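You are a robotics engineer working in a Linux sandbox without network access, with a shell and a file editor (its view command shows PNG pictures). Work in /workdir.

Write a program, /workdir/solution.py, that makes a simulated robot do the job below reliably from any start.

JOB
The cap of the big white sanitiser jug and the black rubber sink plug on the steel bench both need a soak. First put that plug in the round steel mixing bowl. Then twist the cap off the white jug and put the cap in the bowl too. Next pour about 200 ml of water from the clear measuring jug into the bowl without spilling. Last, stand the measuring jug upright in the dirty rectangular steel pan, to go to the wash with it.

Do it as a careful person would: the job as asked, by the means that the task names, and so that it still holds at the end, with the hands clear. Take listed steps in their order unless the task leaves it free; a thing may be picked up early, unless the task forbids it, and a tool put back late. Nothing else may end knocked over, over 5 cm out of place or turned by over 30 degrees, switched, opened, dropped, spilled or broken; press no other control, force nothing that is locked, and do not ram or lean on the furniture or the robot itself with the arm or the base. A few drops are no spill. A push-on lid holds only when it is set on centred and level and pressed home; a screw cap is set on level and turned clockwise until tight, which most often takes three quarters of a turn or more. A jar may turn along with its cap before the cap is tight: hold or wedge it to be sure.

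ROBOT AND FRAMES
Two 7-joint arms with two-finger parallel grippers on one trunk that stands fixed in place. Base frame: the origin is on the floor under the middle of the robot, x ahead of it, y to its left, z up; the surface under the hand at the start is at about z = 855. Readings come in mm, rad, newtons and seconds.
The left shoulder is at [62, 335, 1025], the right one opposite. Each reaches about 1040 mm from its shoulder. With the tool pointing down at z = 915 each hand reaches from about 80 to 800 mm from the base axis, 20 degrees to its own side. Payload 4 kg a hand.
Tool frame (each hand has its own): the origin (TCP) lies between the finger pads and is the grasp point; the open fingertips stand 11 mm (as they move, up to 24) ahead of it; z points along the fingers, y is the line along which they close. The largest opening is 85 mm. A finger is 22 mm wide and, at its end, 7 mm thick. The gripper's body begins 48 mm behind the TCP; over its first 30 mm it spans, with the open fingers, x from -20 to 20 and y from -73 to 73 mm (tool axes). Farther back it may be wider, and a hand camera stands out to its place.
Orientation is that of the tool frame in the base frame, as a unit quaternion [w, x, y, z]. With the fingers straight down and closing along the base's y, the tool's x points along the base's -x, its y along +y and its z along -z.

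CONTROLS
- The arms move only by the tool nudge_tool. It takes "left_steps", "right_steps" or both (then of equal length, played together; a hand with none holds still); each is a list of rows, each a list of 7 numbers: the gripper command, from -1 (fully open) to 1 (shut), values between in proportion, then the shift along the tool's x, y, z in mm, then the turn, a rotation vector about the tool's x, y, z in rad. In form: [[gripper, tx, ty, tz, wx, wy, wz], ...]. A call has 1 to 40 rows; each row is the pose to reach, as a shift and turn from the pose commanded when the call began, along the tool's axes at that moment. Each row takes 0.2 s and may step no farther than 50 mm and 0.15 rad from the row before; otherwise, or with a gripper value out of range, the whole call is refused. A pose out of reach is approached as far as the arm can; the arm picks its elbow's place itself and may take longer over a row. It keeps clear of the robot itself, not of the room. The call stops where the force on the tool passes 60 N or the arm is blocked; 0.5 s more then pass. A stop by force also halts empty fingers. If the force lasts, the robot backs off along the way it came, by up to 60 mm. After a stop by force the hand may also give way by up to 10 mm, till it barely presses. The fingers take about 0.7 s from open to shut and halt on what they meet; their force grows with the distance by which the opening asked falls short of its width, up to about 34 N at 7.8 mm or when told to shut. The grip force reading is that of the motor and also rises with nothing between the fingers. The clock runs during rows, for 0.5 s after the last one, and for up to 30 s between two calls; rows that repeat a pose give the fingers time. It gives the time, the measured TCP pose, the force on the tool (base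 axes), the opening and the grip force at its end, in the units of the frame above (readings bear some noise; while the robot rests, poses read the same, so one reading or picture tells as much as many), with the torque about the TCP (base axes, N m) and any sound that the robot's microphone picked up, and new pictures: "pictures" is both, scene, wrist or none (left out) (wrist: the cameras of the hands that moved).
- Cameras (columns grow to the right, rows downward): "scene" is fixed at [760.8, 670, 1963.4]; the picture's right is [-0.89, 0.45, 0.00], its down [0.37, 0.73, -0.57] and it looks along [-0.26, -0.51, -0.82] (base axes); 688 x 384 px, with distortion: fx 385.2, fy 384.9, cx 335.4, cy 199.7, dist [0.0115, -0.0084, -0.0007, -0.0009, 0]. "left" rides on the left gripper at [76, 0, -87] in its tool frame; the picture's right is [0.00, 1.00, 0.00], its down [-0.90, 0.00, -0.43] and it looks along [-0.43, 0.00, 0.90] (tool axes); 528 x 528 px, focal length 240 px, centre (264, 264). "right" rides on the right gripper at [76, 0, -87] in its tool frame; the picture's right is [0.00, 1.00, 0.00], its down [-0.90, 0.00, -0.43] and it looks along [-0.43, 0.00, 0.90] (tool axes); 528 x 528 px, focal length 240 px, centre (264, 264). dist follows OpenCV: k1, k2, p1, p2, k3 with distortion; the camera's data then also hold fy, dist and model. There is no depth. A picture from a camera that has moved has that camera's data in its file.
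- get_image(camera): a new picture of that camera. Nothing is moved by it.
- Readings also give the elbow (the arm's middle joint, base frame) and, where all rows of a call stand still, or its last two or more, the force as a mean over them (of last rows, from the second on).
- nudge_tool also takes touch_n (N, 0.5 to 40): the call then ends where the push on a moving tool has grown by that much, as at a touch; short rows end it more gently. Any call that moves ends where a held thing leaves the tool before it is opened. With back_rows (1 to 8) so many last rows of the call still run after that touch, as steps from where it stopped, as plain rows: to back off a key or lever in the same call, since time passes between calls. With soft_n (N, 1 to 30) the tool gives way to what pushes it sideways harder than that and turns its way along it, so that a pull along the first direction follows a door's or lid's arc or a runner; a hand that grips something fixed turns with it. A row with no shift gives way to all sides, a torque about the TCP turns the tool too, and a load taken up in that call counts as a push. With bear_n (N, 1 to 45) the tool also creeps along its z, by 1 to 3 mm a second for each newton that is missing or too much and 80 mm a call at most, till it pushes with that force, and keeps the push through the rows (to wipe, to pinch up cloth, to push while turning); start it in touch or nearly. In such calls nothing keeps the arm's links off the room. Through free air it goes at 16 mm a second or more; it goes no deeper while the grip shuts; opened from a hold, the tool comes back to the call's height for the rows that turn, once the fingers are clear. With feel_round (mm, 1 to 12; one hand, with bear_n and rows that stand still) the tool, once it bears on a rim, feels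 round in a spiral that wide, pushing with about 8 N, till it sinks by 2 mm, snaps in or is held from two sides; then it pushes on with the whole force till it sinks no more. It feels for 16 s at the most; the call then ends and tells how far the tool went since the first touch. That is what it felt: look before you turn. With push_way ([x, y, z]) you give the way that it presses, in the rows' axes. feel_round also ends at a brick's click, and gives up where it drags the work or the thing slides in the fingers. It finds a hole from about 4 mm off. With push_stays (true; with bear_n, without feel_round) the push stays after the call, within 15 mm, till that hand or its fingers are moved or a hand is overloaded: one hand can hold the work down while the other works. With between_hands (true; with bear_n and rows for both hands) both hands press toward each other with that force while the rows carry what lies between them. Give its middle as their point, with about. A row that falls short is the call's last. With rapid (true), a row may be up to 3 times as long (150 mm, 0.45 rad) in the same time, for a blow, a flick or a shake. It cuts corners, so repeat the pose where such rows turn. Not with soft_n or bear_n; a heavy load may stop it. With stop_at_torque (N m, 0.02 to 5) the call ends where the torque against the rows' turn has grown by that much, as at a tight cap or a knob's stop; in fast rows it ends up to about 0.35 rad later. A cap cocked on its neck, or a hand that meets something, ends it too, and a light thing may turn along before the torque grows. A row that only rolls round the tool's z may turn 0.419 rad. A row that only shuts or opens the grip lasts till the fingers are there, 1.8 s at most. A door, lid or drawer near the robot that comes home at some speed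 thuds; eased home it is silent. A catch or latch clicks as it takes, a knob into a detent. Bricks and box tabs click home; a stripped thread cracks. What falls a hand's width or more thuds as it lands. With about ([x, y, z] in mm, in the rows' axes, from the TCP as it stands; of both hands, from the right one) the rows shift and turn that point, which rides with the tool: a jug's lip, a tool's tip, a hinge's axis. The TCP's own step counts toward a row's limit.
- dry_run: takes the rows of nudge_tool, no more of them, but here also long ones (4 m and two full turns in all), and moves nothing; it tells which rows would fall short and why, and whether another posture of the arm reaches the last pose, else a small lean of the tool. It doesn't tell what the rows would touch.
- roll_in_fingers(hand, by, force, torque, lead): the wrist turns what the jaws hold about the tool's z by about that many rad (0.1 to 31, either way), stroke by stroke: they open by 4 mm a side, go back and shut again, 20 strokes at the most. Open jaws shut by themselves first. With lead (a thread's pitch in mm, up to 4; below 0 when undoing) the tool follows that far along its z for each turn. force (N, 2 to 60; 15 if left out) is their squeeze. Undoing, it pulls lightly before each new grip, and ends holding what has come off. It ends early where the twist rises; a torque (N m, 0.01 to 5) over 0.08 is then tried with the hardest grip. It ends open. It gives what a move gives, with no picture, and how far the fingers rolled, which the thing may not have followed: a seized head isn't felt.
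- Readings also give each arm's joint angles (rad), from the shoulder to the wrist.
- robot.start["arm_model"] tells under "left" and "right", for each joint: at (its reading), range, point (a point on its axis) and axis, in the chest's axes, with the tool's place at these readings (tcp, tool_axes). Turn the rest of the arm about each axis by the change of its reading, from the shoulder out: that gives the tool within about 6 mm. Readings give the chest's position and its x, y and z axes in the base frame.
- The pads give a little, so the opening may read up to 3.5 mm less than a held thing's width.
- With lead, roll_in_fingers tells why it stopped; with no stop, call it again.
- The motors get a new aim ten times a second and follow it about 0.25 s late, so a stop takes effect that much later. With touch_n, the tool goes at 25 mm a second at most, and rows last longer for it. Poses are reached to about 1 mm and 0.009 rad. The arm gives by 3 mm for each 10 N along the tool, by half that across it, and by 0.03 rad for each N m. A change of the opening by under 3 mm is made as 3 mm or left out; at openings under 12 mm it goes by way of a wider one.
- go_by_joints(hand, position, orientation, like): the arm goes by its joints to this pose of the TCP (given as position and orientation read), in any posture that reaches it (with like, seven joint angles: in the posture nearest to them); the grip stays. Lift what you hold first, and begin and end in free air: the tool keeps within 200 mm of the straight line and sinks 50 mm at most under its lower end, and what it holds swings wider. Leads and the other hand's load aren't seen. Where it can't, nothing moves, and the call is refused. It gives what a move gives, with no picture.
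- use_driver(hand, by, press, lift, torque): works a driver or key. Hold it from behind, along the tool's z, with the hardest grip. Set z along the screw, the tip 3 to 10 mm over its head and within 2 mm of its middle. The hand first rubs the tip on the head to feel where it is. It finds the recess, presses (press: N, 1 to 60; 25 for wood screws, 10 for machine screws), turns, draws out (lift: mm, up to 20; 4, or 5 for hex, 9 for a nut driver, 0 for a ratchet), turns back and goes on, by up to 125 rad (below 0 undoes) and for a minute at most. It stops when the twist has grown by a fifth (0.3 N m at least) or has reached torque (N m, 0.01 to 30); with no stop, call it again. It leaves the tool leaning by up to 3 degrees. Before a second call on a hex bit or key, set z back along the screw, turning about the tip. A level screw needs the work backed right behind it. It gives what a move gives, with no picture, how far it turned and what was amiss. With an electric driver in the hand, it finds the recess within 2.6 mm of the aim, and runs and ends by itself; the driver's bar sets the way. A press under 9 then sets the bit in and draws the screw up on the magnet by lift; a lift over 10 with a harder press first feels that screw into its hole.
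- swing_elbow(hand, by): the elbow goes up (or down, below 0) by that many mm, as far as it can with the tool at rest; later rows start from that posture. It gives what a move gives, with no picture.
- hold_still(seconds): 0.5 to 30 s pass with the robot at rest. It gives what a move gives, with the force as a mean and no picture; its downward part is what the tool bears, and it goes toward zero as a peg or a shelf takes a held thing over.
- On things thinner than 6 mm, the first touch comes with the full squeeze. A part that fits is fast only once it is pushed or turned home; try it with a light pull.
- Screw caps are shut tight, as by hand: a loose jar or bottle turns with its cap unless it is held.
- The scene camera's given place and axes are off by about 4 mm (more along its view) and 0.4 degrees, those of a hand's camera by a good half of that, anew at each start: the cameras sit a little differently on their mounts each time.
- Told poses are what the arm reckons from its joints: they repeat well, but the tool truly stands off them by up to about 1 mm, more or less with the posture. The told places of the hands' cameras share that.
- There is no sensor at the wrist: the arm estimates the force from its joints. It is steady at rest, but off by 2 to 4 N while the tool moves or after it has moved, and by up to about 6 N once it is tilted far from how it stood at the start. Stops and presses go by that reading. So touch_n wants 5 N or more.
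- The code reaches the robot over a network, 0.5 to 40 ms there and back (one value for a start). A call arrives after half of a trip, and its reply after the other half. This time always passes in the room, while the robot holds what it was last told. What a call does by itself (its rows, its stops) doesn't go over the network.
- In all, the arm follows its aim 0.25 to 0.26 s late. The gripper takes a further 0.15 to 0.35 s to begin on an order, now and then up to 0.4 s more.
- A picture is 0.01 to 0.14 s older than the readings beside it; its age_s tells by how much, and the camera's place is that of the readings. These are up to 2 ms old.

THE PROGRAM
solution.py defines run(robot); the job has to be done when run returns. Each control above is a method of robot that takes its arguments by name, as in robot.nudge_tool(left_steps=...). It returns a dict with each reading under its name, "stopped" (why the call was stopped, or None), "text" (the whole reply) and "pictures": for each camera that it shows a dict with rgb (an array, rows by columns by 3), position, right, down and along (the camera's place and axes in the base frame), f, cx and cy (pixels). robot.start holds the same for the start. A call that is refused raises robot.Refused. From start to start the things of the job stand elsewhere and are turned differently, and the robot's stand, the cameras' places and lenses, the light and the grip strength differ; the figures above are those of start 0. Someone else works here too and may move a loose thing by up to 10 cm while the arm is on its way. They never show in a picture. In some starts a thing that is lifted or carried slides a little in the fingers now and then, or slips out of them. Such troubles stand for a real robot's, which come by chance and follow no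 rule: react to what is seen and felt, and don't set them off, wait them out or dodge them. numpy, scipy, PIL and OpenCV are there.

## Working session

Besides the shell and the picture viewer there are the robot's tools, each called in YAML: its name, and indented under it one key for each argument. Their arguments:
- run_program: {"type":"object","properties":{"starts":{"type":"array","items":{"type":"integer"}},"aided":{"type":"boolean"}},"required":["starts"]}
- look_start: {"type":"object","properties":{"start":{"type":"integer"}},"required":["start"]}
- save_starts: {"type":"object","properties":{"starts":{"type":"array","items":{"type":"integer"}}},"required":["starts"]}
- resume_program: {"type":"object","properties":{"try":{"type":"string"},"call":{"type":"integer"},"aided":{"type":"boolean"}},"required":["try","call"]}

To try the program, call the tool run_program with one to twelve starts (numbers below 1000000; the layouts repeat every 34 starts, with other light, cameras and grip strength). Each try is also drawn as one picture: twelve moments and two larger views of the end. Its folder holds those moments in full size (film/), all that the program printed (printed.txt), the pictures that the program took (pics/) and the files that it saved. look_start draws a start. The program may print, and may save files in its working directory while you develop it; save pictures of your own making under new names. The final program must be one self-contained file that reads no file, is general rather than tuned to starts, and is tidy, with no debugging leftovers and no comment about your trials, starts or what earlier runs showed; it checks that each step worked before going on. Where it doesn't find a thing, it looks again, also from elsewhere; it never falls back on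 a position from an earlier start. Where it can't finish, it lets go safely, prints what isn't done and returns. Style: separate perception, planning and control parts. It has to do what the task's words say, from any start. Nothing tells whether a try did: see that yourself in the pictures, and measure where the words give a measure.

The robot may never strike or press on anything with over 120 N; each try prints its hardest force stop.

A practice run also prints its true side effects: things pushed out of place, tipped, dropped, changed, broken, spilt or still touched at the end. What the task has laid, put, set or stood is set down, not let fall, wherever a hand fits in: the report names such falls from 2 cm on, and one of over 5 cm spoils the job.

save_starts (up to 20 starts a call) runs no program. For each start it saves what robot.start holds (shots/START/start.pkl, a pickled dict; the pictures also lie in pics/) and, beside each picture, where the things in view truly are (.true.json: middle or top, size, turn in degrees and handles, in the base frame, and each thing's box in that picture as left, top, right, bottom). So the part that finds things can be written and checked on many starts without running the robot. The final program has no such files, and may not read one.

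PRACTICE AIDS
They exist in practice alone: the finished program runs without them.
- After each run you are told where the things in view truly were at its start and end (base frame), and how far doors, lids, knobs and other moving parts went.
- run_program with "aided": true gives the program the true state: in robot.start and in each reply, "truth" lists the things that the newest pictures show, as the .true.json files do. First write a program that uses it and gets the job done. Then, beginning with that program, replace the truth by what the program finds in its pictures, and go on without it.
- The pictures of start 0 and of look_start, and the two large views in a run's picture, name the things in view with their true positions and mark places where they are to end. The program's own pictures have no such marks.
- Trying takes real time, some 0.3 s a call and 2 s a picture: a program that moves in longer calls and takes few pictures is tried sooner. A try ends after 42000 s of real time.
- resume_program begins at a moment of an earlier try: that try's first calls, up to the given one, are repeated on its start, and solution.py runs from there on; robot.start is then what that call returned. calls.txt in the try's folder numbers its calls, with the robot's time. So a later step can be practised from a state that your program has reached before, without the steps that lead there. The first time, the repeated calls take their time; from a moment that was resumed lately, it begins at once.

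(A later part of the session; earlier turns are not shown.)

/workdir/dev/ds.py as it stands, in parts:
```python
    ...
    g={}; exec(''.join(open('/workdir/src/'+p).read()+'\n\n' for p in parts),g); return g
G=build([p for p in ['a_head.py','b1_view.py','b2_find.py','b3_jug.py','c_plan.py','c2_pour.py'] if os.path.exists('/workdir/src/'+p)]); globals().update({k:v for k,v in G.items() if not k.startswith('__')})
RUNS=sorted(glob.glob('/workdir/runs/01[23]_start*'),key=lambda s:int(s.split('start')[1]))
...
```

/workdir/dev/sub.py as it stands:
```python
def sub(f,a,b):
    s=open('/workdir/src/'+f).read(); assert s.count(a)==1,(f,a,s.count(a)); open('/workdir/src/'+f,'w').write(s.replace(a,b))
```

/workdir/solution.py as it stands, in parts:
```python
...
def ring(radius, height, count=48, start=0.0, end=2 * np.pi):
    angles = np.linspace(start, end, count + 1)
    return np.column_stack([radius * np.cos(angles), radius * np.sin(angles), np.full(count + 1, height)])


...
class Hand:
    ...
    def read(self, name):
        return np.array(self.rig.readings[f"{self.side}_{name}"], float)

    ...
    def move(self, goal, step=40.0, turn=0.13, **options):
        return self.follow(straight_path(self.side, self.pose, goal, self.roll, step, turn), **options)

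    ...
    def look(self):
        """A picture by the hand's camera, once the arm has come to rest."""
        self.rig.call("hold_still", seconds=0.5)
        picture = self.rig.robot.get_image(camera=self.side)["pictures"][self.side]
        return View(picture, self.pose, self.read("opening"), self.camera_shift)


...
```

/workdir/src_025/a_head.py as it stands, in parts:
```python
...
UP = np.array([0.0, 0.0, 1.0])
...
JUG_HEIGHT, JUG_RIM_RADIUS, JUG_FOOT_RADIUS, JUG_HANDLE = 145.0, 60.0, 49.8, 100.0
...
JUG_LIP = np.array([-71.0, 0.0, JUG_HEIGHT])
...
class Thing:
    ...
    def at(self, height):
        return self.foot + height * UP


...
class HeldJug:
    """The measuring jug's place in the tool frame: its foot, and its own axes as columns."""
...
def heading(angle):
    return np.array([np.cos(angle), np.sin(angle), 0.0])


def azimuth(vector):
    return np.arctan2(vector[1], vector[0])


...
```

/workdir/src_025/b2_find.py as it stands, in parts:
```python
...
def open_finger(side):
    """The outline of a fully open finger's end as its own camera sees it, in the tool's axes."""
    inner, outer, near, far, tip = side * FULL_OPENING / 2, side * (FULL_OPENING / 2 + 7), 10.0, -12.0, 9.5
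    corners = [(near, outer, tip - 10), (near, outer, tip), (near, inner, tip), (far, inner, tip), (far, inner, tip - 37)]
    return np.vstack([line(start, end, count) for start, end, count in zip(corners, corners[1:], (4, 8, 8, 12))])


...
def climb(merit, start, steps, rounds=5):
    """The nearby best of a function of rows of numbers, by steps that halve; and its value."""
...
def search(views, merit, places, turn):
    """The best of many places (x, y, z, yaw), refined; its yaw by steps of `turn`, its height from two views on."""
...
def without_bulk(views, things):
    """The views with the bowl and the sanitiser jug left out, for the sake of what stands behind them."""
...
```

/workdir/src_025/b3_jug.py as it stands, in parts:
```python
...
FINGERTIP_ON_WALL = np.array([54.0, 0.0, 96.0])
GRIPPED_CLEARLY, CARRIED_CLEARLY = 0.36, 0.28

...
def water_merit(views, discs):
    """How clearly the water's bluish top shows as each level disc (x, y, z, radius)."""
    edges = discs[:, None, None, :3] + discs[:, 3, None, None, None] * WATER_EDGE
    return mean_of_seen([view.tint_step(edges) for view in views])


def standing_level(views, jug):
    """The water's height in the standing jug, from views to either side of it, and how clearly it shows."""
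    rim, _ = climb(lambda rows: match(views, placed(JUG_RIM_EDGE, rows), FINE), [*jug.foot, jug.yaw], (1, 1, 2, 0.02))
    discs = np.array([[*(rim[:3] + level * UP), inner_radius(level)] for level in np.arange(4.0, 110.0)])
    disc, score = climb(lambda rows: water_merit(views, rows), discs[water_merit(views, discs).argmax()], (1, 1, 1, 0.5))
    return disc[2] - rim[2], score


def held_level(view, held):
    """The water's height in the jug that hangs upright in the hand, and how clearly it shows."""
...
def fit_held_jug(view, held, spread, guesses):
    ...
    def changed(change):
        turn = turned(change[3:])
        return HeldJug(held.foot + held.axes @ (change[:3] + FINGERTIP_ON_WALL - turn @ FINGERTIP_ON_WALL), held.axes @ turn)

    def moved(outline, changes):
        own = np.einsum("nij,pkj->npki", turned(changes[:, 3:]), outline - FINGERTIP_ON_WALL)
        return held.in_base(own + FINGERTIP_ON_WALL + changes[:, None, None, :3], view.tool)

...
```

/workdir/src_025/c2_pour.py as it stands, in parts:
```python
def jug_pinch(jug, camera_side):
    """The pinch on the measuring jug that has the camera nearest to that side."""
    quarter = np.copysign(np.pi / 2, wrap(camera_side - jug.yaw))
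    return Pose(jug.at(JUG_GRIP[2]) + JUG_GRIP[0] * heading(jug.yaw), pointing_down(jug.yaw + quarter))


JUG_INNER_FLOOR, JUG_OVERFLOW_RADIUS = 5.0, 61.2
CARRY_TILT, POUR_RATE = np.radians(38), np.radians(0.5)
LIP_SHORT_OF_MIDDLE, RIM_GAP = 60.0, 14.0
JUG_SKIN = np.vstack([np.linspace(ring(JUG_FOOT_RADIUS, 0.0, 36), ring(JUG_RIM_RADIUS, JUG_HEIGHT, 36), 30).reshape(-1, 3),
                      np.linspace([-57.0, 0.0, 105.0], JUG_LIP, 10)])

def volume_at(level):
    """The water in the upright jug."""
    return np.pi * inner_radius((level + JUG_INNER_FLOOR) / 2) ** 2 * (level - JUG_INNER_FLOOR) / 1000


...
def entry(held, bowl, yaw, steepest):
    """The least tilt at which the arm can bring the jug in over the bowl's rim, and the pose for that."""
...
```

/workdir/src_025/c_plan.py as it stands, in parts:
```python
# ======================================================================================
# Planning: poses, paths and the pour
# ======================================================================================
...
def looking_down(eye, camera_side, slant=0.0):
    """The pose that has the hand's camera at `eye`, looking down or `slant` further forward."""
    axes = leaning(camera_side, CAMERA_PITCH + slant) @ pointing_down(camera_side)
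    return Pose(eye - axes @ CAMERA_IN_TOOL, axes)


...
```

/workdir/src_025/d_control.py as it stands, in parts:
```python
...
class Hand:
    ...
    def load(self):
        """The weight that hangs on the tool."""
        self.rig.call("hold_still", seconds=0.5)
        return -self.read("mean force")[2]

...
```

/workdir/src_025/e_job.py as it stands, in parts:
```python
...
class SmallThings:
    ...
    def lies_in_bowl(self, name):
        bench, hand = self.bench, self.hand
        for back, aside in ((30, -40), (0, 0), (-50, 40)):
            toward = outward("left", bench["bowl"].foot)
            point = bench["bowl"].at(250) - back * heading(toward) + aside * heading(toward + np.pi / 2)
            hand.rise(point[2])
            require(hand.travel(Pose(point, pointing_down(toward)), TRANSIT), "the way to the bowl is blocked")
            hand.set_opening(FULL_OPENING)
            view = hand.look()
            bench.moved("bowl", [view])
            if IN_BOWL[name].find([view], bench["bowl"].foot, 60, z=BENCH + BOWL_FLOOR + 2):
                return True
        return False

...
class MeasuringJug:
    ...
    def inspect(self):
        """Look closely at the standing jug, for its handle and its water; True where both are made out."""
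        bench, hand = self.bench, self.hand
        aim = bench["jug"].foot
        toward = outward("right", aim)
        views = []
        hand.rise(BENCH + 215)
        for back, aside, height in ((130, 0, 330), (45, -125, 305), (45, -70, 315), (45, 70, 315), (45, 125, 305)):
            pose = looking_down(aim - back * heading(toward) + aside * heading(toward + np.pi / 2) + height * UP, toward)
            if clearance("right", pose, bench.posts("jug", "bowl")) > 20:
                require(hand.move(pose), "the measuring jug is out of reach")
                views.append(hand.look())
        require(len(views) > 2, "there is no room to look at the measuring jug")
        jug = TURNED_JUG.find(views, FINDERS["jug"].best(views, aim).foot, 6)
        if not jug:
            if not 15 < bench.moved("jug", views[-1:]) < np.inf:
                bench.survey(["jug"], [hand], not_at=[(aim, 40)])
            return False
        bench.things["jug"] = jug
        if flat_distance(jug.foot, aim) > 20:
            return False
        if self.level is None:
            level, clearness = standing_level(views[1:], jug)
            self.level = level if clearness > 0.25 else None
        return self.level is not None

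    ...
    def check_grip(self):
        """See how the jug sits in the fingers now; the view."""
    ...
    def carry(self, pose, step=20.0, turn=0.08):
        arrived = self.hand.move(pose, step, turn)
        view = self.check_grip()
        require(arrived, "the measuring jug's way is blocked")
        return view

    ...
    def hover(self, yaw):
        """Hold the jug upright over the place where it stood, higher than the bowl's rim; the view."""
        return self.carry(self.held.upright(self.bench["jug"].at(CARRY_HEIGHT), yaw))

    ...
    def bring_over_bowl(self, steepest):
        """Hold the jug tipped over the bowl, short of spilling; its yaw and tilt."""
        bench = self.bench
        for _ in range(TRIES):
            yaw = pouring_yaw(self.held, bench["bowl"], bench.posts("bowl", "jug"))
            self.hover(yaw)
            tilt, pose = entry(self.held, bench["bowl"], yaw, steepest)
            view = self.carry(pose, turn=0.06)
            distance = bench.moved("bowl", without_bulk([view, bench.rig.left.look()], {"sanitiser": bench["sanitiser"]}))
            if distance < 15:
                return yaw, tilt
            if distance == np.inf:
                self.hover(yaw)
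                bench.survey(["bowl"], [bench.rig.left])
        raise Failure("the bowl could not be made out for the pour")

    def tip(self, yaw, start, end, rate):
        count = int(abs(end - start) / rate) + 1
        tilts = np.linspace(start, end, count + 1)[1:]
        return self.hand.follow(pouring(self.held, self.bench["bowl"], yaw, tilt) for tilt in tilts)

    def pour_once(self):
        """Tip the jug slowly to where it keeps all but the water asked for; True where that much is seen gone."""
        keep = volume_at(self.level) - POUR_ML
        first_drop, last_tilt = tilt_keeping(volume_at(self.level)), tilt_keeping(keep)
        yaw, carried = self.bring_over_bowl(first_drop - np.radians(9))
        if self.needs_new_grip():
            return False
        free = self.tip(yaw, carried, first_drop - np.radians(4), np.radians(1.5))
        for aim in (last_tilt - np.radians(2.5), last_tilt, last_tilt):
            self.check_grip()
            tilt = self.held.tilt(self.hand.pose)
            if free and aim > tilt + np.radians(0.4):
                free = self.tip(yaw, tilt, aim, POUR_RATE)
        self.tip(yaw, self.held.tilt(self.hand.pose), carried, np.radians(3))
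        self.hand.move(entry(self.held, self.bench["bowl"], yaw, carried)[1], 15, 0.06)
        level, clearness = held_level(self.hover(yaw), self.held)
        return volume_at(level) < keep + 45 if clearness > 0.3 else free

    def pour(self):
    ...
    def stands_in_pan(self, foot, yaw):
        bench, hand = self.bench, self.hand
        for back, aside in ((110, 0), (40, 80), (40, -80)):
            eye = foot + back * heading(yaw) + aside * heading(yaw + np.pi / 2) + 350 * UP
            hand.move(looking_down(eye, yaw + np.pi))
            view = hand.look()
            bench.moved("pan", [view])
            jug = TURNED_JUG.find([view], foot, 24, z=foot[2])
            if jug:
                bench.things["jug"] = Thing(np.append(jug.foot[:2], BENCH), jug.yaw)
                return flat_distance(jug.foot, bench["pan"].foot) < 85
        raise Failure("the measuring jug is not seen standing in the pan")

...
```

```bash
cd /workdir; python - <<'P'
import sys; sys.path.insert(0,'dev')
from sub import sub
sub('e_job.py','''        for aim in (last_tilt - np.radians(2.5), last_tilt, last_tilt):
            self.check_grip()
            tilt = self.held.tilt(self.hand.pose)
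            if free and aim > tilt + np.radians(0.4):
                free = self.tip(yaw, tilt, aim, POUR_RATE)
        self.tip(yaw, self.held.tilt(self.hand.pose), carried, np.radians(3))
        self.hand.move(entry(self.held, self.bench["bowl"], yaw, carried)[1], 15, 0.06)
        level, clearness = held_level(self.hover(yaw), self.held)
        return volume_at(level) < keep + 45 if clearness > 0.3 else free
''','''        for aim in (last_tilt - np.radians(2.5), last_tilt):
            tilt = self.seen_tilt()
            if free and aim > tilt + np.radians(0.4):
                free = self.tip(yaw, tilt, aim, POUR_RATE)
        self.tip(yaw, self.seen_tilt(), carried, np.radians(3))
        self.hand.move(entry(self.held, self.bench["bowl"], yaw, carried)[1], 15, 0.06)
        level, clearness = held_level(self.hover(yaw), self.held)
        if clearness < WATER_CLEARLY:
            return free
        print(f"The jug held about {volume_at(self.level):.0f} ml, and about {volume_at(level):.0f} ml are left in it.")
        return volume_at(level) < keep + 45
''')
sub('e_job.py','''    def tip(self, yaw, start, end, rate):
''','''    def seen_tilt(self):
        self.check_grip()
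        return self.held.tilt(self.hand.pose)

    def tip(self, yaw, start, end, rate):
        """Tip the jug about its lip from one tilt to another, by `rate` a row; False where it is held up."""
''')
sub('e_job.py','self.level = level if clearness > 0.25 else None','self.level = level if clearness > WATER_CLEARLY else None')
sub('b3_jug.py','GRIPPED_CLEARLY, CARRIED_CLEARLY = 0.36, 0.28','GRIPPED_CLEARLY, CARRIED_CLEARLY, WATER_CLEARLY = 0.36, 0.28, 0.28')
sub('e_job.py','''            pose = looking_down(aim - back * heading(toward) + aside * heading(toward + np.pi / 2) + height * UP, toward)
''','''            pose = looking_down(aim + offset(toward, -back, aside, height), toward)
''')
sub('e_job.py','''            point = bench["bowl"].at(250) - back * heading(toward) + aside * heading(toward + np.pi / 2)
''','''            point = bench["bowl"].foot + offset(toward, -back, aside, 250)
''')
sub('e_job.py','''            eye = foot + back * heading(yaw) + aside * heading(yaw + np.pi / 2) + 350 * UP
            hand.move(looking_down(eye, yaw + np.pi))
''','''            hand.move(looking_down(foot + offset(yaw, back, aside, 350), yaw + np.pi))
''')
sub('a_head.py','''def azimuth(vector):''','''def offset(angle, ahead, left, up):
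    """A shift that is counted from a heading."""
    return ahead * heading(angle) + left * heading(angle + np.pi / 2) + up * UP


def azimuth(vector):''')
sub('e_job.py','''            view = self.carry(pose, turn=0.06)
            distance = bench.moved("bowl", without_bulk([view, bench.rig.left.look()], {"sanitiser": bench["sanitiser"]}))
''','''            views = [self.carry(pose, turn=0.06), bench.rig.left.look()]
            distance = bench.moved("bowl", without_bulk(views, {"sanitiser": bench["sanitiser"]}))
''')
sub('b2_find.py','''    corners = [(near, outer, tip - 10), (near, outer, tip), (near, inner, tip), (far, inner, tip), (far, inner, tip - 37)]
''','''    corners = [(near, outer, tip - 10), (near, outer, tip), (near, inner, tip),
               (far, inner, tip), (far, inner, tip - 37)]
''')
sub('b3_jug.py','''    disc, score = climb(lambda rows: water_merit(views, rows), discs[water_merit(views, discs).argmax()], (1, 1, 1, 0.5))
''','''    likeliest = discs[water_merit(views, discs).argmax()]
    disc, score = climb(lambda rows: water_merit(views, rows), likeliest, (1, 1, 1, 0.5))
''')
sub('b3_jug.py','''        return HeldJug(held.foot + held.axes @ (change[:3] + FINGERTIP_ON_WALL - turn @ FINGERTIP_ON_WALL), held.axes @ turn)
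''','''        shift = change[:3] + FINGERTIP_ON_WALL - turn @ FINGERTIP_ON_WALL
        return HeldJug(held.foot + held.axes @ shift, held.axes @ turn)
''')
sub('c_plan.py','# Planning: poses, paths and the pour','# Planning: poses and paths')
sub('c_plan.py','''def jug_pinch(jug, camera_side):''','''def jug_pinch(jug, camera_side):''') if False else None
s=open('src/c2_pour.py').read()
i=s.index('JUG_INNER_FLOOR, JUG_OVERFLOW_RADIUS')
pinch=s[:i].strip('\n'); rest=s[i:]
rest=rest.replace('''JUG_SKIN = np.vstack([np.linspace(ring(JUG_FOOT_RADIUS, 0.0, 36), ring(JUG_RIM_RADIUS, JUG_HEIGHT, 36), 30).reshape(-1, 3),
                      np.linspace([-57.0, 0.0, 105.0], JUG_LIP, 10)])''','''JUG_SKIN = np.vstack([*np.linspace(ring(JUG_FOOT_RADIUS, 0.0, 36), ring(JUG_RIM_RADIUS, JUG_HEIGHT, 36), 30),
                      np.linspace([-57.0, 0.0, 105.0], JUG_LIP, 10)])''')
bar='# '+'='*86+'\n'
open('src/c2_pour.py','w').write(bar+'# Planning: the pour\n'+bar+'\n'+rest)
open('src/c_plan.py','a').write('\n\n'+pinch+'\n')
P
src/build.sh; awk 'length>120{print FILENAME": "FNR": "length}' solution.py
python - <<'P'
import ast,re
s=open('/workdir/solution.py').read(); t=ast.parse(s)
names=[]
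for n in t.body:
    if isinstance(n,(ast.FunctionDef,ast.ClassDef)):
        names.append(n.name)
        if isinstance(n,ast.ClassDef): names+=[m.name for m in n.body if isinstance(m,ast.FunctionDef) and not m.name.startswith('__')]
    elif isinstance(n,ast.Assign): names+=[x.id for tg in n.targets for x in ast.walk(tg) if isinstance(x,ast.Name)]
print('unused:',[n for n in names if len(re.findall(r'\b'+n+r'\b',s))<2])
print('dupes:',[n.name for n in t.body if isinstance(n,ast.FunctionDef) and names.count(n.name)>1])
print([ (i+1,l) for i,l in enumerate(s.split('\n')) if re.search(r'\boffset\b',l)])
import sys; sys.path.insert(0,'/workdir'); import solution; print(solution.JUG_SKIN.shape)
P
grep -n "^# [A-Z]" solution.py; wc solution.py
```

```text
unused: ['run']
dupes: ['search']
[(110, 'def offset(angle, ahead, left, up):'), (500, "    The camera's offset on its mount turns with the hand, so it can be told from the place."), (1116, '            point = bench["bowl"].foot + offset(toward, -back, aside, 250)'), (1264, '            pose = looking_down(aim + offset(toward, -back, aside, height), toward)'), (1451, '            hand.move(looking_down(foot + offset(yaw, back, aside, 350), yaw + np.pi))')]
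(1120, 3)
16:# The robot and the things of the job
34:# The measuring jug's own axes: x points to its handle and z up its middle, from its foot.
35:# It is pinched from above, one finger inside its wall and one outside its handle.
140:# Perception: pictures and outlines
252:# Perception: finding the things
510:# Perception: the water, and the measuring jug in the hand
622:# Planning: poses and paths
756:# Planning: the pour
822:# Control: moving, gripping and weighing
939:# The job
969:# The plug is leaned on the bowl's wall, so that the water runs freely under it; the cap lies on the floor beside it.
 1501  7756 67814 solution.py
```

```bash
cd /workdir; rm -rf src_026; cp -r src src_026; cp solution.py src_026/solution_clean.py; grep -n -i -e truth -e pickle -e "open(" solution.py
```

```text
(no output)
```

run_program:
  starts: [33,37,39,40,45,50,51,52,55,56,57,60]

```text
start 33: the program ran to its end; ended at 364 s after 208 calls; force stops 0; side effects: none; picture: runs/026_start33/film.png
truly, at the start (base frame, mm): sink plug middle [400.0, 532.0, 871.0], turned -14.0 degrees; steel mixing bowl middle [420.0, 27.0, 917.0], turned 86.0 degrees; white sanitiser jug middle [439.0, 331.0, 1001.0], turned 79.0 degrees; lid middle [441.0, 331.0, 1143.0], turned 79.0 degrees; measuring jug middle [474.0, -252.0, 927.0], turned -165.0 degrees; gastro pan top [533.0, -522.0, 859.0], turned 15.0 degrees
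truly, at the end (base frame, mm): sink plug middle [441.0, 5.0, 891.0], turned -90.0 degrees; steel mixing bowl middle [420.0, 27.0, 917.0], turned 86.0 degrees; white sanitiser jug middle [439.0, 331.0, 1001.0], turned 79.0 degrees; lid middle [395.0, 52.0, 871.0], turned -152.0 degrees; measuring jug middle [538.0, -523.0, 931.0], turned 157.0 degrees; gastro pan top [533.0, -522.0, 859.0], turned 15.0 degrees
truly, parts that move: utensil drawer slides from 0 (shut) to 400 (open) mm: 0 at the start, 0 to 0 on the way, 0 at the end; towel drawer slides from 0 (shut) to 400 (open) mm: 0 at the start, 0 to 0 on the way, 0 at the end; cutlery drawer slides from 0 (shut) to 400 (open) mm: 0 at the start, 0 to 0 on the way, 0 at the end; dish soap pump slides from 0 (shut) to 20 (open) mm: -0 at the start, -0 to -0 on the way, -0 at the end; sanitiser pump slides from 0 (shut) to 20 (open) mm: -0 at the start, -0 to -0 on the way, -0 at the end
The jug held about 294 ml, and about 106 ml are left in it.
Done.

start 37: the program ran to its end; ended at 317 s after 175 calls; force stops 0; side effects: none; picture: runs/026_start37/film.png
truly, at the start (base frame, mm): sink plug middle [450.0, 592.0, 871.0], turned -92.0 degrees; steel mixing bowl middle [505.0, 65.0, 917.0], turned 7.0 degrees; white sanitiser jug middle [440.0, 402.0, 1001.0], turned -68.0 degrees; lid middle [438.0, 401.0, 1143.0], turned -68.0 degrees; measuring jug middle [397.0, -179.0, 927.0], turned -88.0 degrees; gastro pan top [503.0, -506.0, 859.0], turned 173.0 degrees; steam pan middle [503.0, -506.0, 905.0], turned 173.0 degrees
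truly, at the end (base frame, mm): sink plug middle [538.0, 48.0, 894.0], turned -156.0 degrees; steel mixing bowl middle [505.0, 65.0, 917.0], turned 7.0 degrees; white sanitiser jug middle [440.0, 402.0, 1001.0], turned -68.0 degrees; lid middle [477.0, 83.0, 867.0], turned 59.0 degrees; measuring jug middle [507.0, -510.0, 931.0], turned 159.0 degrees
truly, parts that move: sanitiser pump slides from 0 (shut) to 20 (open) mm: -0 at the start, -0 to -0 on the way, -0 at the end; dish soap pump slides from 0 (shut) to 20 (open) mm: -0 at the start, -0 to -0 on the way, -0 at the end; utensil drawer slides from 0 (shut) to 400 (open) mm: 0 at the start, 0 to 0 on the way, 0 at the end; towel drawer slides from 0 (shut) to 400 (open) mm: 0 at the start, 0 to 0 on the way, 0 at the end; cutlery drawer slides from 0 (shut) to 400 (open) mm: 0 at the start, 0 to 0 on the way, 0 at the end
The jug held about 283 ml, and about 86 ml are left in it.
Done.

start 39: the program ran to its end; ended at 435 s after 250 calls; force stops 0; side effects: none; picture: runs/026_start39/film.png
truly, at the start (base frame, mm): sink plug middle [377.0, 620.0, 871.0], turned -94.0 degrees; steel mixing bowl middle [448.0, 149.0, 917.0], turned -90.0 degrees; white sanitiser jug middle [477.0, 434.0, 1001.0], turned -125.0 degrees; lid middle [475.0, 435.0, 1143.0], turned -125.0 degrees; measuring jug middle [381.0, -108.0, 927.0], turned -172.0 degrees; gastro pan top [608.0, -433.0, 859.0], turned -40.0 degrees; steam pan middle [608.0, -433.0, 905.0], turned -40.0 degrees
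truly, at the end (base frame, mm): sink plug middle [479.0, 140.0, 891.0], turned -159.0 degrees; steel mixing bowl middle [449.0, 149.0, 917.0], turned -90.0 degrees; white sanitiser jug middle [477.0, 434.0, 1001.0], turned -125.0 degrees; lid middle [421.0, 165.0, 871.0], turned 11.0 degrees; measuring jug middle [612.0, -436.0, 931.0], turned 170.0 degrees; gastro pan top [608.0, -433.0, 859.0], turned -40.0 degrees
truly, parts that move: utensil drawer slides from 0 (shut) to 400 (open) mm: 0 at the start, 0 to 0 on the way, 0 at the end; towel drawer slides from 0 (shut) to 400 (open) mm: 0 at the start, 0 to 0 on the way, 0 at the end; cutlery drawer slides from 0 (shut) to 400 (open) mm: 0 at the start, 0 to 0 on the way, 0 at the end; dish soap pump slides from 0 (shut) to 20 (open) mm: -0 at the start, -0 to -0 on the way, -0 at the end; sanitiser pump slides from 0 (shut) to 20 (open) mm: -0 at the start, -0 to -0 on the way, -0 at the end; dial turns from 0 (shut) to 355 (open) degrees: 0 at the start, 0 to 0 on the way, 0 at the end
The jug held about 307 ml, and about 122 ml are left in it.
Done.

start 40: the program ran to its end; ended at 281 s after 175 calls; force stops 0; side effects: measuring jug tipped; spilled 311 ml or g; measuring jug was dropped, not set down; something was spilt; picture: runs/026_start40/film.png
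truly, at the start (base frame, mm): sink plug middle [400.0, 550.0, 871.0], turned 178.0 degrees; steel mixing bowl middle [630.0, 87.0, 917.0], turned -90.0 degrees; white sanitiser jug middle [438.0, 363.0, 1001.0], turned -27.0 degrees; lid middle [437.0, 361.0, 1143.0], turned -27.0 degrees; measuring jug middle [575.0, -161.0, 927.0], turned 152.0 degrees; gastro pan top [697.0, -478.0, 859.0], turned 142.0 degrees; steam pan middle [697.0, -478.0, 905.0], turned 142.0 degrees
truly, at the end (base frame, mm): sink plug middle [663.0, 77.0, 893.0], turned 108.0 degrees; steel mixing bowl middle [631.0, 88.0, 917.0], turned -92.0 degrees; white sanitiser jug middle [438.0, 363.0, 1001.0], turned -27.0 degrees; lid middle [599.0, 103.0, 867.0], turned 107.0 degrees; measuring jug middle [549.0, -114.0, 906.0], turned -106.0 degrees; gastro pan top [697.0, -478.0, 859.0], turned 142.0 degrees
truly, parts that move: dish soap pump slides from 0 (shut) to 20 (open) mm: -0 at the start, -0 to -0 on the way, -0 at the end; sanitiser pump slides from 0 (shut) to 20 (open) mm: -0 at the start, -0 to -0 on the way, -0 at the end; utensil drawer slides from 0 (shut) to 400 (open) mm: 0 at the start, 0 to 0 on the way, 0 at the end; towel drawer slides from 0 (shut) to 400 (open) mm: 0 at the start, 0 to 0 on the way, 0 at the end
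Stopped: the measuring jug could not be found. Not done: pour the water; stand the measuring jug in the pan.

start 45: the program ran to its end; ended at 308 s after 175 calls; force stops 0; side effects: none; picture: runs/026_start45/film.png
truly, at the start (base frame, mm): sink plug middle [544.0, 488.0, 871.0], turned -109.0 degrees; steel mixing bowl middle [527.0, -26.0, 917.0], turned 179.0 degrees; white sanitiser jug middle [478.0, 287.0, 1001.0], turned 155.0 degrees; lid middle [479.0, 289.0, 1143.0], turned 155.0 degrees; measuring jug middle [443.0, -283.0, 927.0], turned 133.0 degrees; gastro pan top [710.0, -508.0, 859.0], turned -90.0 degrees
truly, at the end (base frame, mm): sink plug middle [554.0, -49.0, 893.0], turned -164.0 degrees; steel mixing bowl middle [527.0, -26.0, 917.0], turned 179.0 degrees; white sanitiser jug middle [478.0, 287.0, 1001.0], turned 155.0 degrees; lid middle [499.0, -9.0, 870.0], turned -65.0 degrees; measuring jug middle [716.0, -510.0, 931.0], turned 167.0 degrees; gastro pan top [710.0, -508.0, 859.0], turned -90.0 degrees
truly, parts that move: utensil drawer slides from 0 (shut) to 400 (open) mm: 0 at the start, 0 to 0 on the way, 0 at the end; sanitiser pump slides from 0 (shut) to 20 (open) mm: -0 at the start, -0 to -0 on the way, -0 at the end; cutlery drawer slides from 0 (shut) to 400 (open) mm: 0 at the start, 0 to 0 on the way, 0 at the end; towel drawer slides from 0 (shut) to 400 (open) mm: 0 at the start, 0 to 0 on the way, 0 at the end; dish soap pump slides from 0 (shut) to 20 (open) mm: -0 at the start, -0 to -0 on the way, -0 at the end; dial turns from 0 (shut) to 355 (open) degrees: 0 at the start, 0 to 0 on the way, 0 at the end
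The jug held about 304 ml, and about 118 ml are left in it.
Done.

start 50: the program ran to its end; ended at 374 s after 218 calls; force stops 0; side effects: none; picture: runs/026_start50/film.png
truly, at the start (base frame, mm): sink plug middle [471.0, 576.0, 871.0], turned -109.0 degrees; steel mixing bowl middle [404.0, -29.0, 917.0], turned -173.0 degrees; white sanitiser jug middle [469.0, 224.0, 1001.0], turned 86.0 degrees; lid middle [471.0, 224.0, 1143.0], turned 86.0 degrees; measuring jug middle [413.0, -283.0, 927.0], turned 176.0 degrees; gastro pan top [445.0, -512.0, 859.0], turned -1.0 degrees
truly, at the end (base frame, mm): sink plug middle [415.0, -38.0, 882.0], turned 174.0 degrees; steel mixing bowl middle [404.0, -29.0, 917.0], turned -173.0 degrees; white sanitiser jug middle [469.0, 224.0, 1001.0], turned 86.0 degrees; lid middle [379.0, 0.0, 873.0], turned -129.0 degrees; measuring jug middle [448.0, -517.0, 931.0], turned 160.0 degrees; gastro pan top [445.0, -512.0, 859.0], turned -1.0 degrees; steam pan middle [445.0, -512.0, 905.0], turned -1.0 degrees
truly, parts that move: utensil drawer slides from 0 (shut) to 400 (open) mm: 0 at the start, 0 to 0 on the way, 0 at the end; towel drawer slides from 0 (shut) to 400 (open) mm: 0 at the start, 0 to 0 on the way, 0 at the end; cutlery drawer slides from 0 (shut) to 400 (open) mm: 0 at the start, 0 to 0 on the way, 0 at the end; sanitiser pump slides from 0 (shut) to 20 (open) mm: -0 at the start, -0 to -0 on the way, -0 at the end; dish soap pump slides from 0 (shut) to 20 (open) mm: -0 at the start, -0 to -0 on the way, -0 at the end
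The jug held about 267 ml, and about 64 ml are left in it.
Done.

start 51: the program ran to its end; ended at 310 s after 174 calls; force stops 0; side effects: none; picture: runs/026_start51/film.png
truly, at the start (base frame, mm): sink plug middle [554.0, 536.0, 871.0], turned 66.0 degrees; steel mixing bowl middle [427.0, 43.0, 917.0], turned -4.0 degrees; white sanitiser jug middle [362.0, 333.0, 1001.0], turned 133.0 degrees; lid middle [364.0, 335.0, 1143.0], turned 133.0 degrees; measuring jug middle [377.0, -174.0, 927.0], turned -177.0 degrees; gastro pan top [523.0, -457.0, 859.0], turned 79.0 degrees; steam pan middle [523.0, -457.0, 905.0], turned 79.0 degrees
truly, at the end (base frame, mm): sink plug middle [458.0, 21.0, 894.0], turned 8.0 degrees; steel mixing bowl middle [427.0, 43.0, 917.0], turned -4.0 degrees; white sanitiser jug middle [362.0, 334.0, 1001.0], turned 133.0 degrees; lid middle [406.0, 59.0, 871.0], turned -106.0 degrees; measuring jug middle [527.0, -460.0, 931.0], turned 167.0 degrees; gastro pan top [523.0, -457.0, 859.0], turned 79.0 degrees
truly, parts that move: utensil drawer slides from 0 (shut) to 400 (open) mm: 0 at the start, 0 to 0 on the way, 0 at the end; cutlery drawer slides from 0 (shut) to 400 (open) mm: 0 at the start, 0 to 0 on the way, 0 at the end; dish soap pump slides from 0 (shut) to 20 (open) mm: -0 at the start, -0 to -0 on the way, -0 at the end
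The jug held about 294 ml, and about 95 ml are left in it.
Done.

start 52: the program ran to its end; ended at 314 s after 176 calls; force stops 0; side effects: none; picture: runs/026_start52/film.png
truly, at the start (base frame, mm): sink plug middle [405.0, 659.0, 871.0], turned 30.0 degrees; steel mixing bowl middle [473.0, 131.0, 917.0], turned 100.0 degrees; white sanitiser jug middle [486.0, 439.0, 1001.0], turned -21.0 degrees; lid middle [485.0, 437.0, 1143.0], turned -21.0 degrees; measuring jug middle [378.0, -178.0, 927.0], turned 15.0 degrees; gastro pan top [630.0, -432.0, 859.0], turned -90.0 degrees; steam pan middle [630.0, -432.0, 905.0], turned -90.0 degrees
truly, at the end (base frame, mm): sink plug middle [501.0, 118.0, 891.0], turned -39.0 degrees; steel mixing bowl middle [473.0, 131.0, 917.0], turned 100.0 degrees; white sanitiser jug middle [486.0, 439.0, 1001.0], turned -21.0 degrees; lid middle [445.0, 150.0, 871.0], turned 107.0 degrees; measuring jug middle [635.0, -433.0, 931.0], turned 167.0 degrees; gastro pan top [630.0, -432.0, 859.0], turned -90.0 degrees
truly, parts that move: utensil drawer slides from 0 (shut) to 400 (open) mm: 0 at the start, 0 to 0 on the way, 0 at the end; sanitiser pump slides from 0 (shut) to 20 (open) mm: -0 at the start, -0 to -0 on the way, -0 at the end; dish soap pump slides from 0 (shut) to 20 (open) mm: -0 at the start, -0 to -0 on the way, -0 at the end; towel drawer slides from 0 (shut) to 400 (open) mm: 0 at the start, 0 to 0 on the way, 0 at the end; cutlery drawer slides from 0 (shut) to 400 (open) mm: 0 at the start, 0 to 0 on the way, 0 at the end; dial turns from 0 (shut) to 355 (open) degrees: 0 at the start, 0 to 0 on the way, 0 at the end
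The jug held about 254 ml, and about 35 ml are left in it.
Done.

start 55: the program ran to its end; ended at 361 s after 207 calls; force stops 0; side effects: none; picture: runs/026_start55/film.png
truly, at the start (base frame, mm): sink plug middle [409.0, 718.0, 871.0], turned 135.0 degrees; steel mixing bowl middle [432.0, 95.0, 917.0], turned 167.0 degrees; white sanitiser jug middle [510.0, 437.0, 1001.0], turned -129.0 degrees; lid middle [508.0, 438.0, 1143.0], turned -129.0 degrees; measuring jug middle [427.0, -184.0, 927.0], turned 151.0 degrees; gastro pan top [681.0, -410.0, 859.0], turned -90.0 degrees; steam pan middle [681.0, -410.0, 905.0], turned -90.0 degrees
truly, at the end (base frame, mm): sink plug middle [466.0, 78.0, 895.0], turned 48.0 degrees; steel mixing bowl middle [432.0, 95.0, 917.0], turned 167.0 degrees; white sanitiser jug middle [510.0, 436.0, 1001.0], turned -129.0 degrees; lid middle [406.0, 116.0, 867.0], turned -6.0 degrees; measuring jug middle [684.0, -411.0, 931.0], turned 174.0 degrees; gastro pan top [681.0, -410.0, 859.0], turned -90.0 degrees
truly, parts that move: utensil drawer slides from 0 (shut) to 400 (open) mm: 0 at the start, 0 to 0 on the way, 0 at the end; towel drawer slides from 0 (shut) to 400 (open) mm: 0 at the start, 0 to 0 on the way, 0 at the end; cutlery drawer slides from 0 (shut) to 400 (open) mm: 0 at the start, 0 to 0 on the way, 0 at the end; dish soap pump slides from 0 (shut) to 20 (open) mm: -0 at the start, -0 to -0 on the way, -0 at the end; dial turns from 0 (shut) to 355 (open) degrees: 0 at the start, 0 to 0 on the way, 0 at the end
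The jug held about 245 ml, and about 38 ml are left in it.
Done.

start 56: the program ran to its end; ended at 337 s after 197 calls; force stops 0; side effects: none; picture: runs/026_start56/film.png
truly, at the start (base frame, mm): sink plug middle [618.0, 495.0, 871.0], turned 90.0 degrees; steel mixing bowl middle [479.0, 29.0, 917.0], turned -95.0 degrees; white sanitiser jug middle [407.0, 325.0, 1001.0], turned 10.0 degrees; lid middle [407.0, 323.0, 1143.0], turned 10.0 degrees; measuring jug middle [402.0, -291.0, 927.0], turned 85.0 degrees; gastro pan top [710.0, -499.0, 859.0], turned -90.0 degrees
truly, at the end (base frame, mm): sink plug middle [509.0, 11.0, 893.0], turned -87.0 degrees; steel mixing bowl middle [479.0, 29.0, 917.0], turned -95.0 degrees; white sanitiser jug middle [407.0, 325.0, 1001.0], turned 10.0 degrees; lid middle [453.0, 49.0, 867.0], turned 143.0 degrees; measuring jug middle [714.0, -499.0, 931.0], turned 167.0 degrees; gastro pan top [710.0, -499.0, 859.0], turned -90.0 degrees
truly, parts that move: dish soap pump slides from 0 (shut) to 20 (open) mm: -0 at the start, -0 to -0 on the way, -0 at the end; utensil drawer slides from 0 (shut) to 400 (open) mm: 0 at the start, 0 to 0 on the way, 0 at the end; towel drawer slides from 0 (shut) to 400 (open) mm: 0 at the start, 0 to 0 on the way, 0 at the end; cutlery drawer slides from 0 (shut) to 400 (open) mm: 0 at the start, 0 to 0 on the way, 0 at the end; dial turns from 0 (shut) to 355 (open) degrees: 0 at the start, 0 to 0 on the way, 0 at the end
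The jug held about 325 ml, and about 106 ml are left in it.
Done.

start 57: the program ran to its end; ended at 319 s after 175 calls; force stops 0; side effects: none; picture: runs/026_start57/film.png
truly, at the start (base frame, mm): sink plug middle [471.0, 673.0, 871.0], turned 33.0 degrees; steel mixing bowl middle [500.0, 86.0, 917.0], turned 93.0 degrees; white sanitiser jug middle [495.0, 353.0, 1001.0], turned -145.0 degrees; lid middle [494.0, 355.0, 1143.0], turned -145.0 degrees; measuring jug middle [592.0, -167.0, 927.0], turned -94.0 degrees; gastro pan top [642.0, -471.0, 859.0], turned -169.0 degrees
truly, at the end (base frame, mm): sink plug middle [531.0, 73.0, 892.0], turned -43.0 degrees; steel mixing bowl middle [500.0, 86.0, 917.0], turned 93.0 degrees; white sanitiser jug middle [495.0, 353.0, 1001.0], turned -145.0 degrees; lid middle [471.0, 106.0, 867.0], turned -2.0 degrees; measuring jug middle [642.0, -476.0, 931.0], turned 162.0 degrees
truly, parts that move: sanitiser pump slides from 0 (shut) to 20 (open) mm: -0 at the start, -0 to -0 on the way, -0 at the end; utensil drawer slides from 0 (shut) to 400 (open) mm: 0 at the start, 0 to 0 on the way, 0 at the end; dish soap pump slides from 0 (shut) to 20 (open) mm: -0 at the start, -0 to -0 on the way, -0 at the end; towel drawer slides from 0 (shut) to 400 (open) mm: 0 at the start, 0 to 0 on the way, 0 at the end; cutlery drawer slides from 0 (shut) to 400 (open) mm: 0 at the start, 0 to 0 on the way, 0 at the end; dial turns from 0 (shut) to 355 (open) degrees: 0 at the start, 0 to 0 on the way, 0 at the end
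The jug held about 261 ml, and about 68 ml are left in it.
Done.

start 60: the program ran to its end; ended at 325 s after 176 calls; force stops 0; side effects: none; picture: runs/026_start60/film.png
truly, at the start (base frame, mm): sink plug middle [441.0, 704.0, 871.0], turned -91.0 degrees; steel mixing bowl middle [535.0, 109.0, 917.0], turned 87.0 degrees; white sanitiser jug middle [470.0, 421.0, 1001.0], turned -21.0 degrees; lid middle [469.0, 419.0, 1143.0], turned -21.0 degrees; measuring jug middle [465.0, -343.0, 927.0], turned -62.0 degrees; gastro pan top [710.0, -373.0, 859.0], turned -90.0 degrees; steam pan middle [710.0, -373.0, 905.0], turned -90.0 degrees
truly, at the end (base frame, mm): sink plug middle [568.0, 96.0, 893.0], turned -159.0 degrees; steel mixing bowl middle [535.0, 109.0, 917.0], turned 87.0 degrees; white sanitiser jug middle [470.0, 421.0, 1001.0], turned -20.0 degrees; lid middle [507.0, 127.0, 870.0], turned 109.0 degrees; measuring jug middle [714.0, -377.0, 931.0], turned 173.0 degrees; gastro pan top [710.0, -373.0, 859.0], turned -90.0 degrees
truly, parts that move: dish soap pump slides from 0 (shut) to 20 (open) mm: -0 at the start, -0 to -0 on the way, -0 at the end; utensil drawer slides from 0 (shut) to 400 (open) mm: 0 at the start, 0 to 0 on the way, 0 at the end; towel drawer slides from 0 (shut) to 400 (open) mm: 0 at the start, 0 to 0 on the way, 0 at the end; cutlery drawer slides from 0 (shut) to 400 (open) mm: 0 at the start, 0 to 0 on the way, 0 at the end; sanitiser pump slides from 0 (shut) to 20 (open) mm: -0 at the start, -0 to -0 on the way, -0 at the end; dial turns from 0 (shut) to 355 (open) degrees: 0 at the start, 0 to 0 on the way, 0 at the end
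The jug held about 271 ml, and about 78 ml are left in it.
Done.
```

```bash
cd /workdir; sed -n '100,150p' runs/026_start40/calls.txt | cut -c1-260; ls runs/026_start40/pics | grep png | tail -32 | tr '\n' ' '
```

```text
100 183.9 s get_image
101 186.2 s nudge_tool
102 187.2 s hold_still
103 187.3 s get_image
104 189.5 s nudge_tool
105 190.5 s hold_still
106 190.5 s get_image
107 191.5 s nudge_tool
108 196.0 s nudge_tool
109 197.7 s nudge_tool
110 200.8 s nudge_tool
111 201.8 s hold_still
112 201.8 s get_image
113 203.9 s nudge_tool
114 204.9 s hold_still
115 205.0 s get_image
116 206.1 s nudge_tool
117 207.1 s hold_still
118 207.1 s get_image
119 209.3 s nudge_tool
120 210.3 s hold_still
121 210.3 s get_image
122 211.3 s nudge_tool
123 212.3 s hold_still
124 212.3 s get_image
125 217.1 s nudge_tool
126 218.2 s nudge_tool
127 219.2 s hold_still
128 219.2 s get_image
129 224.2 s nudge_tool
130 225.2 s hold_still
131 225.2 s get_image
132 227.1 s nudge_tool
133 229.0 s nudge_tool
134 230.0 s hold_still
135 230.0 s get_image
136 233.2 s nudge_tool
137 234.7 s nudge_tool
138 235.8 s nudge_tool
139 237.8 s nudge_tool
140 238.9 s hold_still
141 238.9 s get_image
142 240.4 s nudge_tool
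143 241.5 s hold_still
144 241.5 s get_image
145 243.2 s nudge_tool
146 244.3 s hold_still
147 244.3 s get_image
148 245.7 s nudge_tool
149 246.7 s hold_still
150 246.7 s get_image
043_left.png 048_left.png 057_left.png 069_left.png 076_left.png 080_left.png 083_left.png 088_left.png 102_left.png 115_left.png 122_left.png 125_left.png 128_left.png 135_right.png 138_right.png 142_right.png 145_right.png 148_right.png 153_right.png 156_right.png 161_right.png 167_right.png 170_right.png 174_right.png 177_right.png 180_right.png 184_right.png 188_right.png 191_right.png 194_right.png 197_right.png 201_right.png 
```

View /workdir/runs/026_start40/film.png

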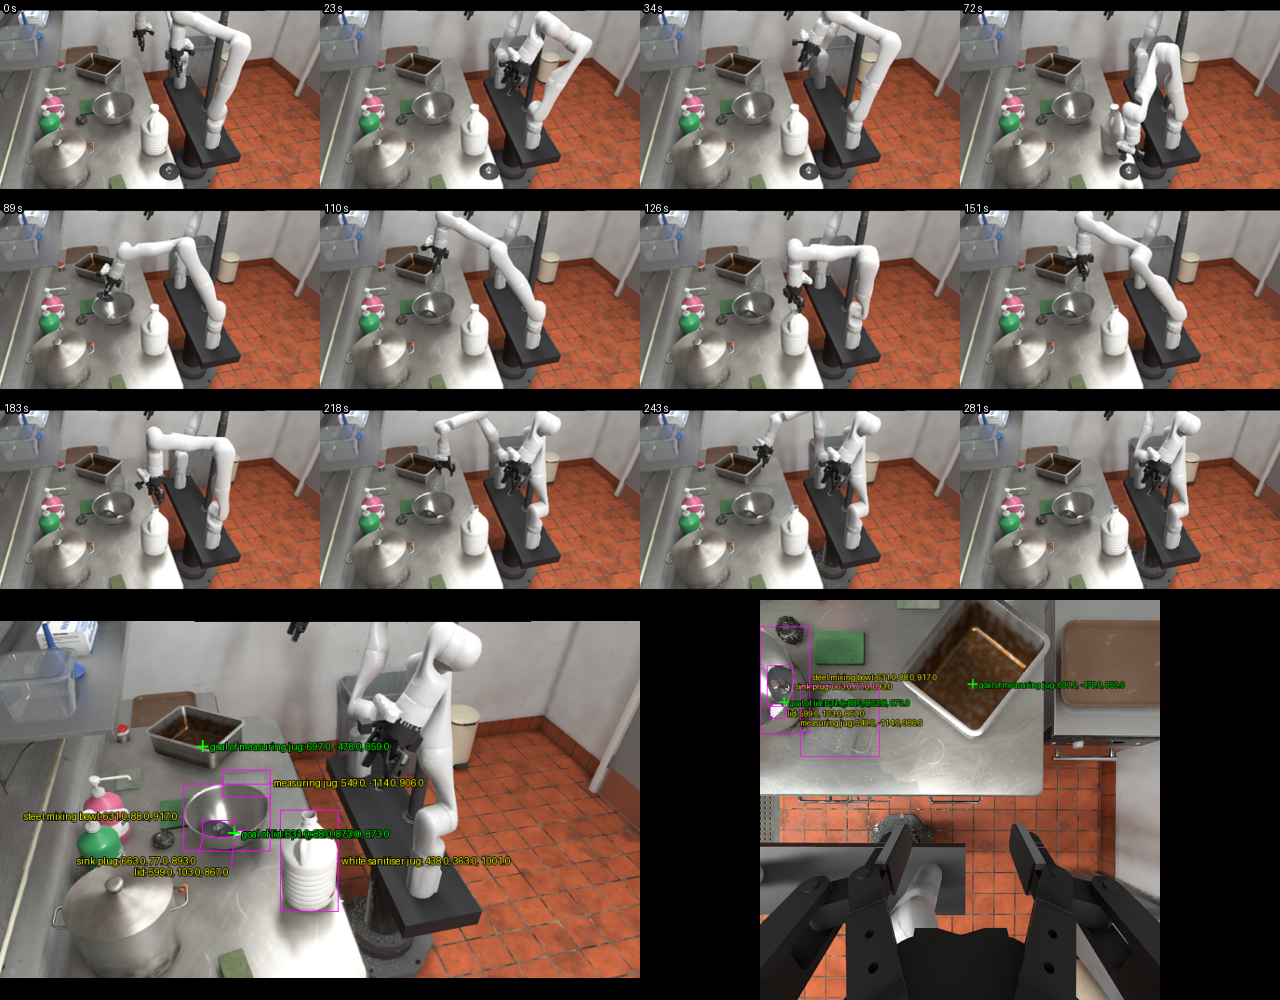

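```bash
cd /workdir; python - <<'P'
from PIL import Image
import json
r='runs/026_start40/pics/'
fs=['156','161','167','170']
im=Image.new('RGB',(528*2,528*2))
for i,f in enumerate(fs):
    im.paste(Image.open(r+f+'_right.png'),(528*(i%2),528*(i//2)))
    d=json.load(open(r+f+'_right.json')); print(f,{k:d[k] for k in d if k in('position','along','age_s')})
im.save('view/m1.png')
P
ls runs/026_start40 runs/026_start40/film; python -c "
import json;print(json.load(open('/workdir/runs/026_start40/pics/167_right.json')).keys())"
```

```text
156 {'position': [557.7, -65.8, 1058.3], 'along': [-0.2062, -0.374, -0.9042], 'age_s': 0.044}
161 {'position': [557.0, -64.9, 1058.6], 'along': [-0.1993, -0.3824, -0.9023], 'age_s': 0.04}
167 {'position': [464.8, -208.3, 1184.9], 'along': [0.0029, 0.0002, -1.0], 'age_s': 0.018}
170 {'position': [583.7, -301.6, 1160.3], 'along': [0.0032, 0.0001, -1.0], 'age_s': 0.017}
runs/026_start40:
calls.txt
film
film.png
pics
printed.txt
solution.py

runs/026_start40/film:
00_0s.png
01_23s.png
02_34s.png
03_72s.png
04_89s.png
05_110s.png
06_126s.png
07_151s.png
08_183s.png
09_218s.png
10_243s.png
11_281s.png
dict_keys(['position', 'right', 'down', 'along', 'f', 'cx', 'cy', 'age_s'])
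```

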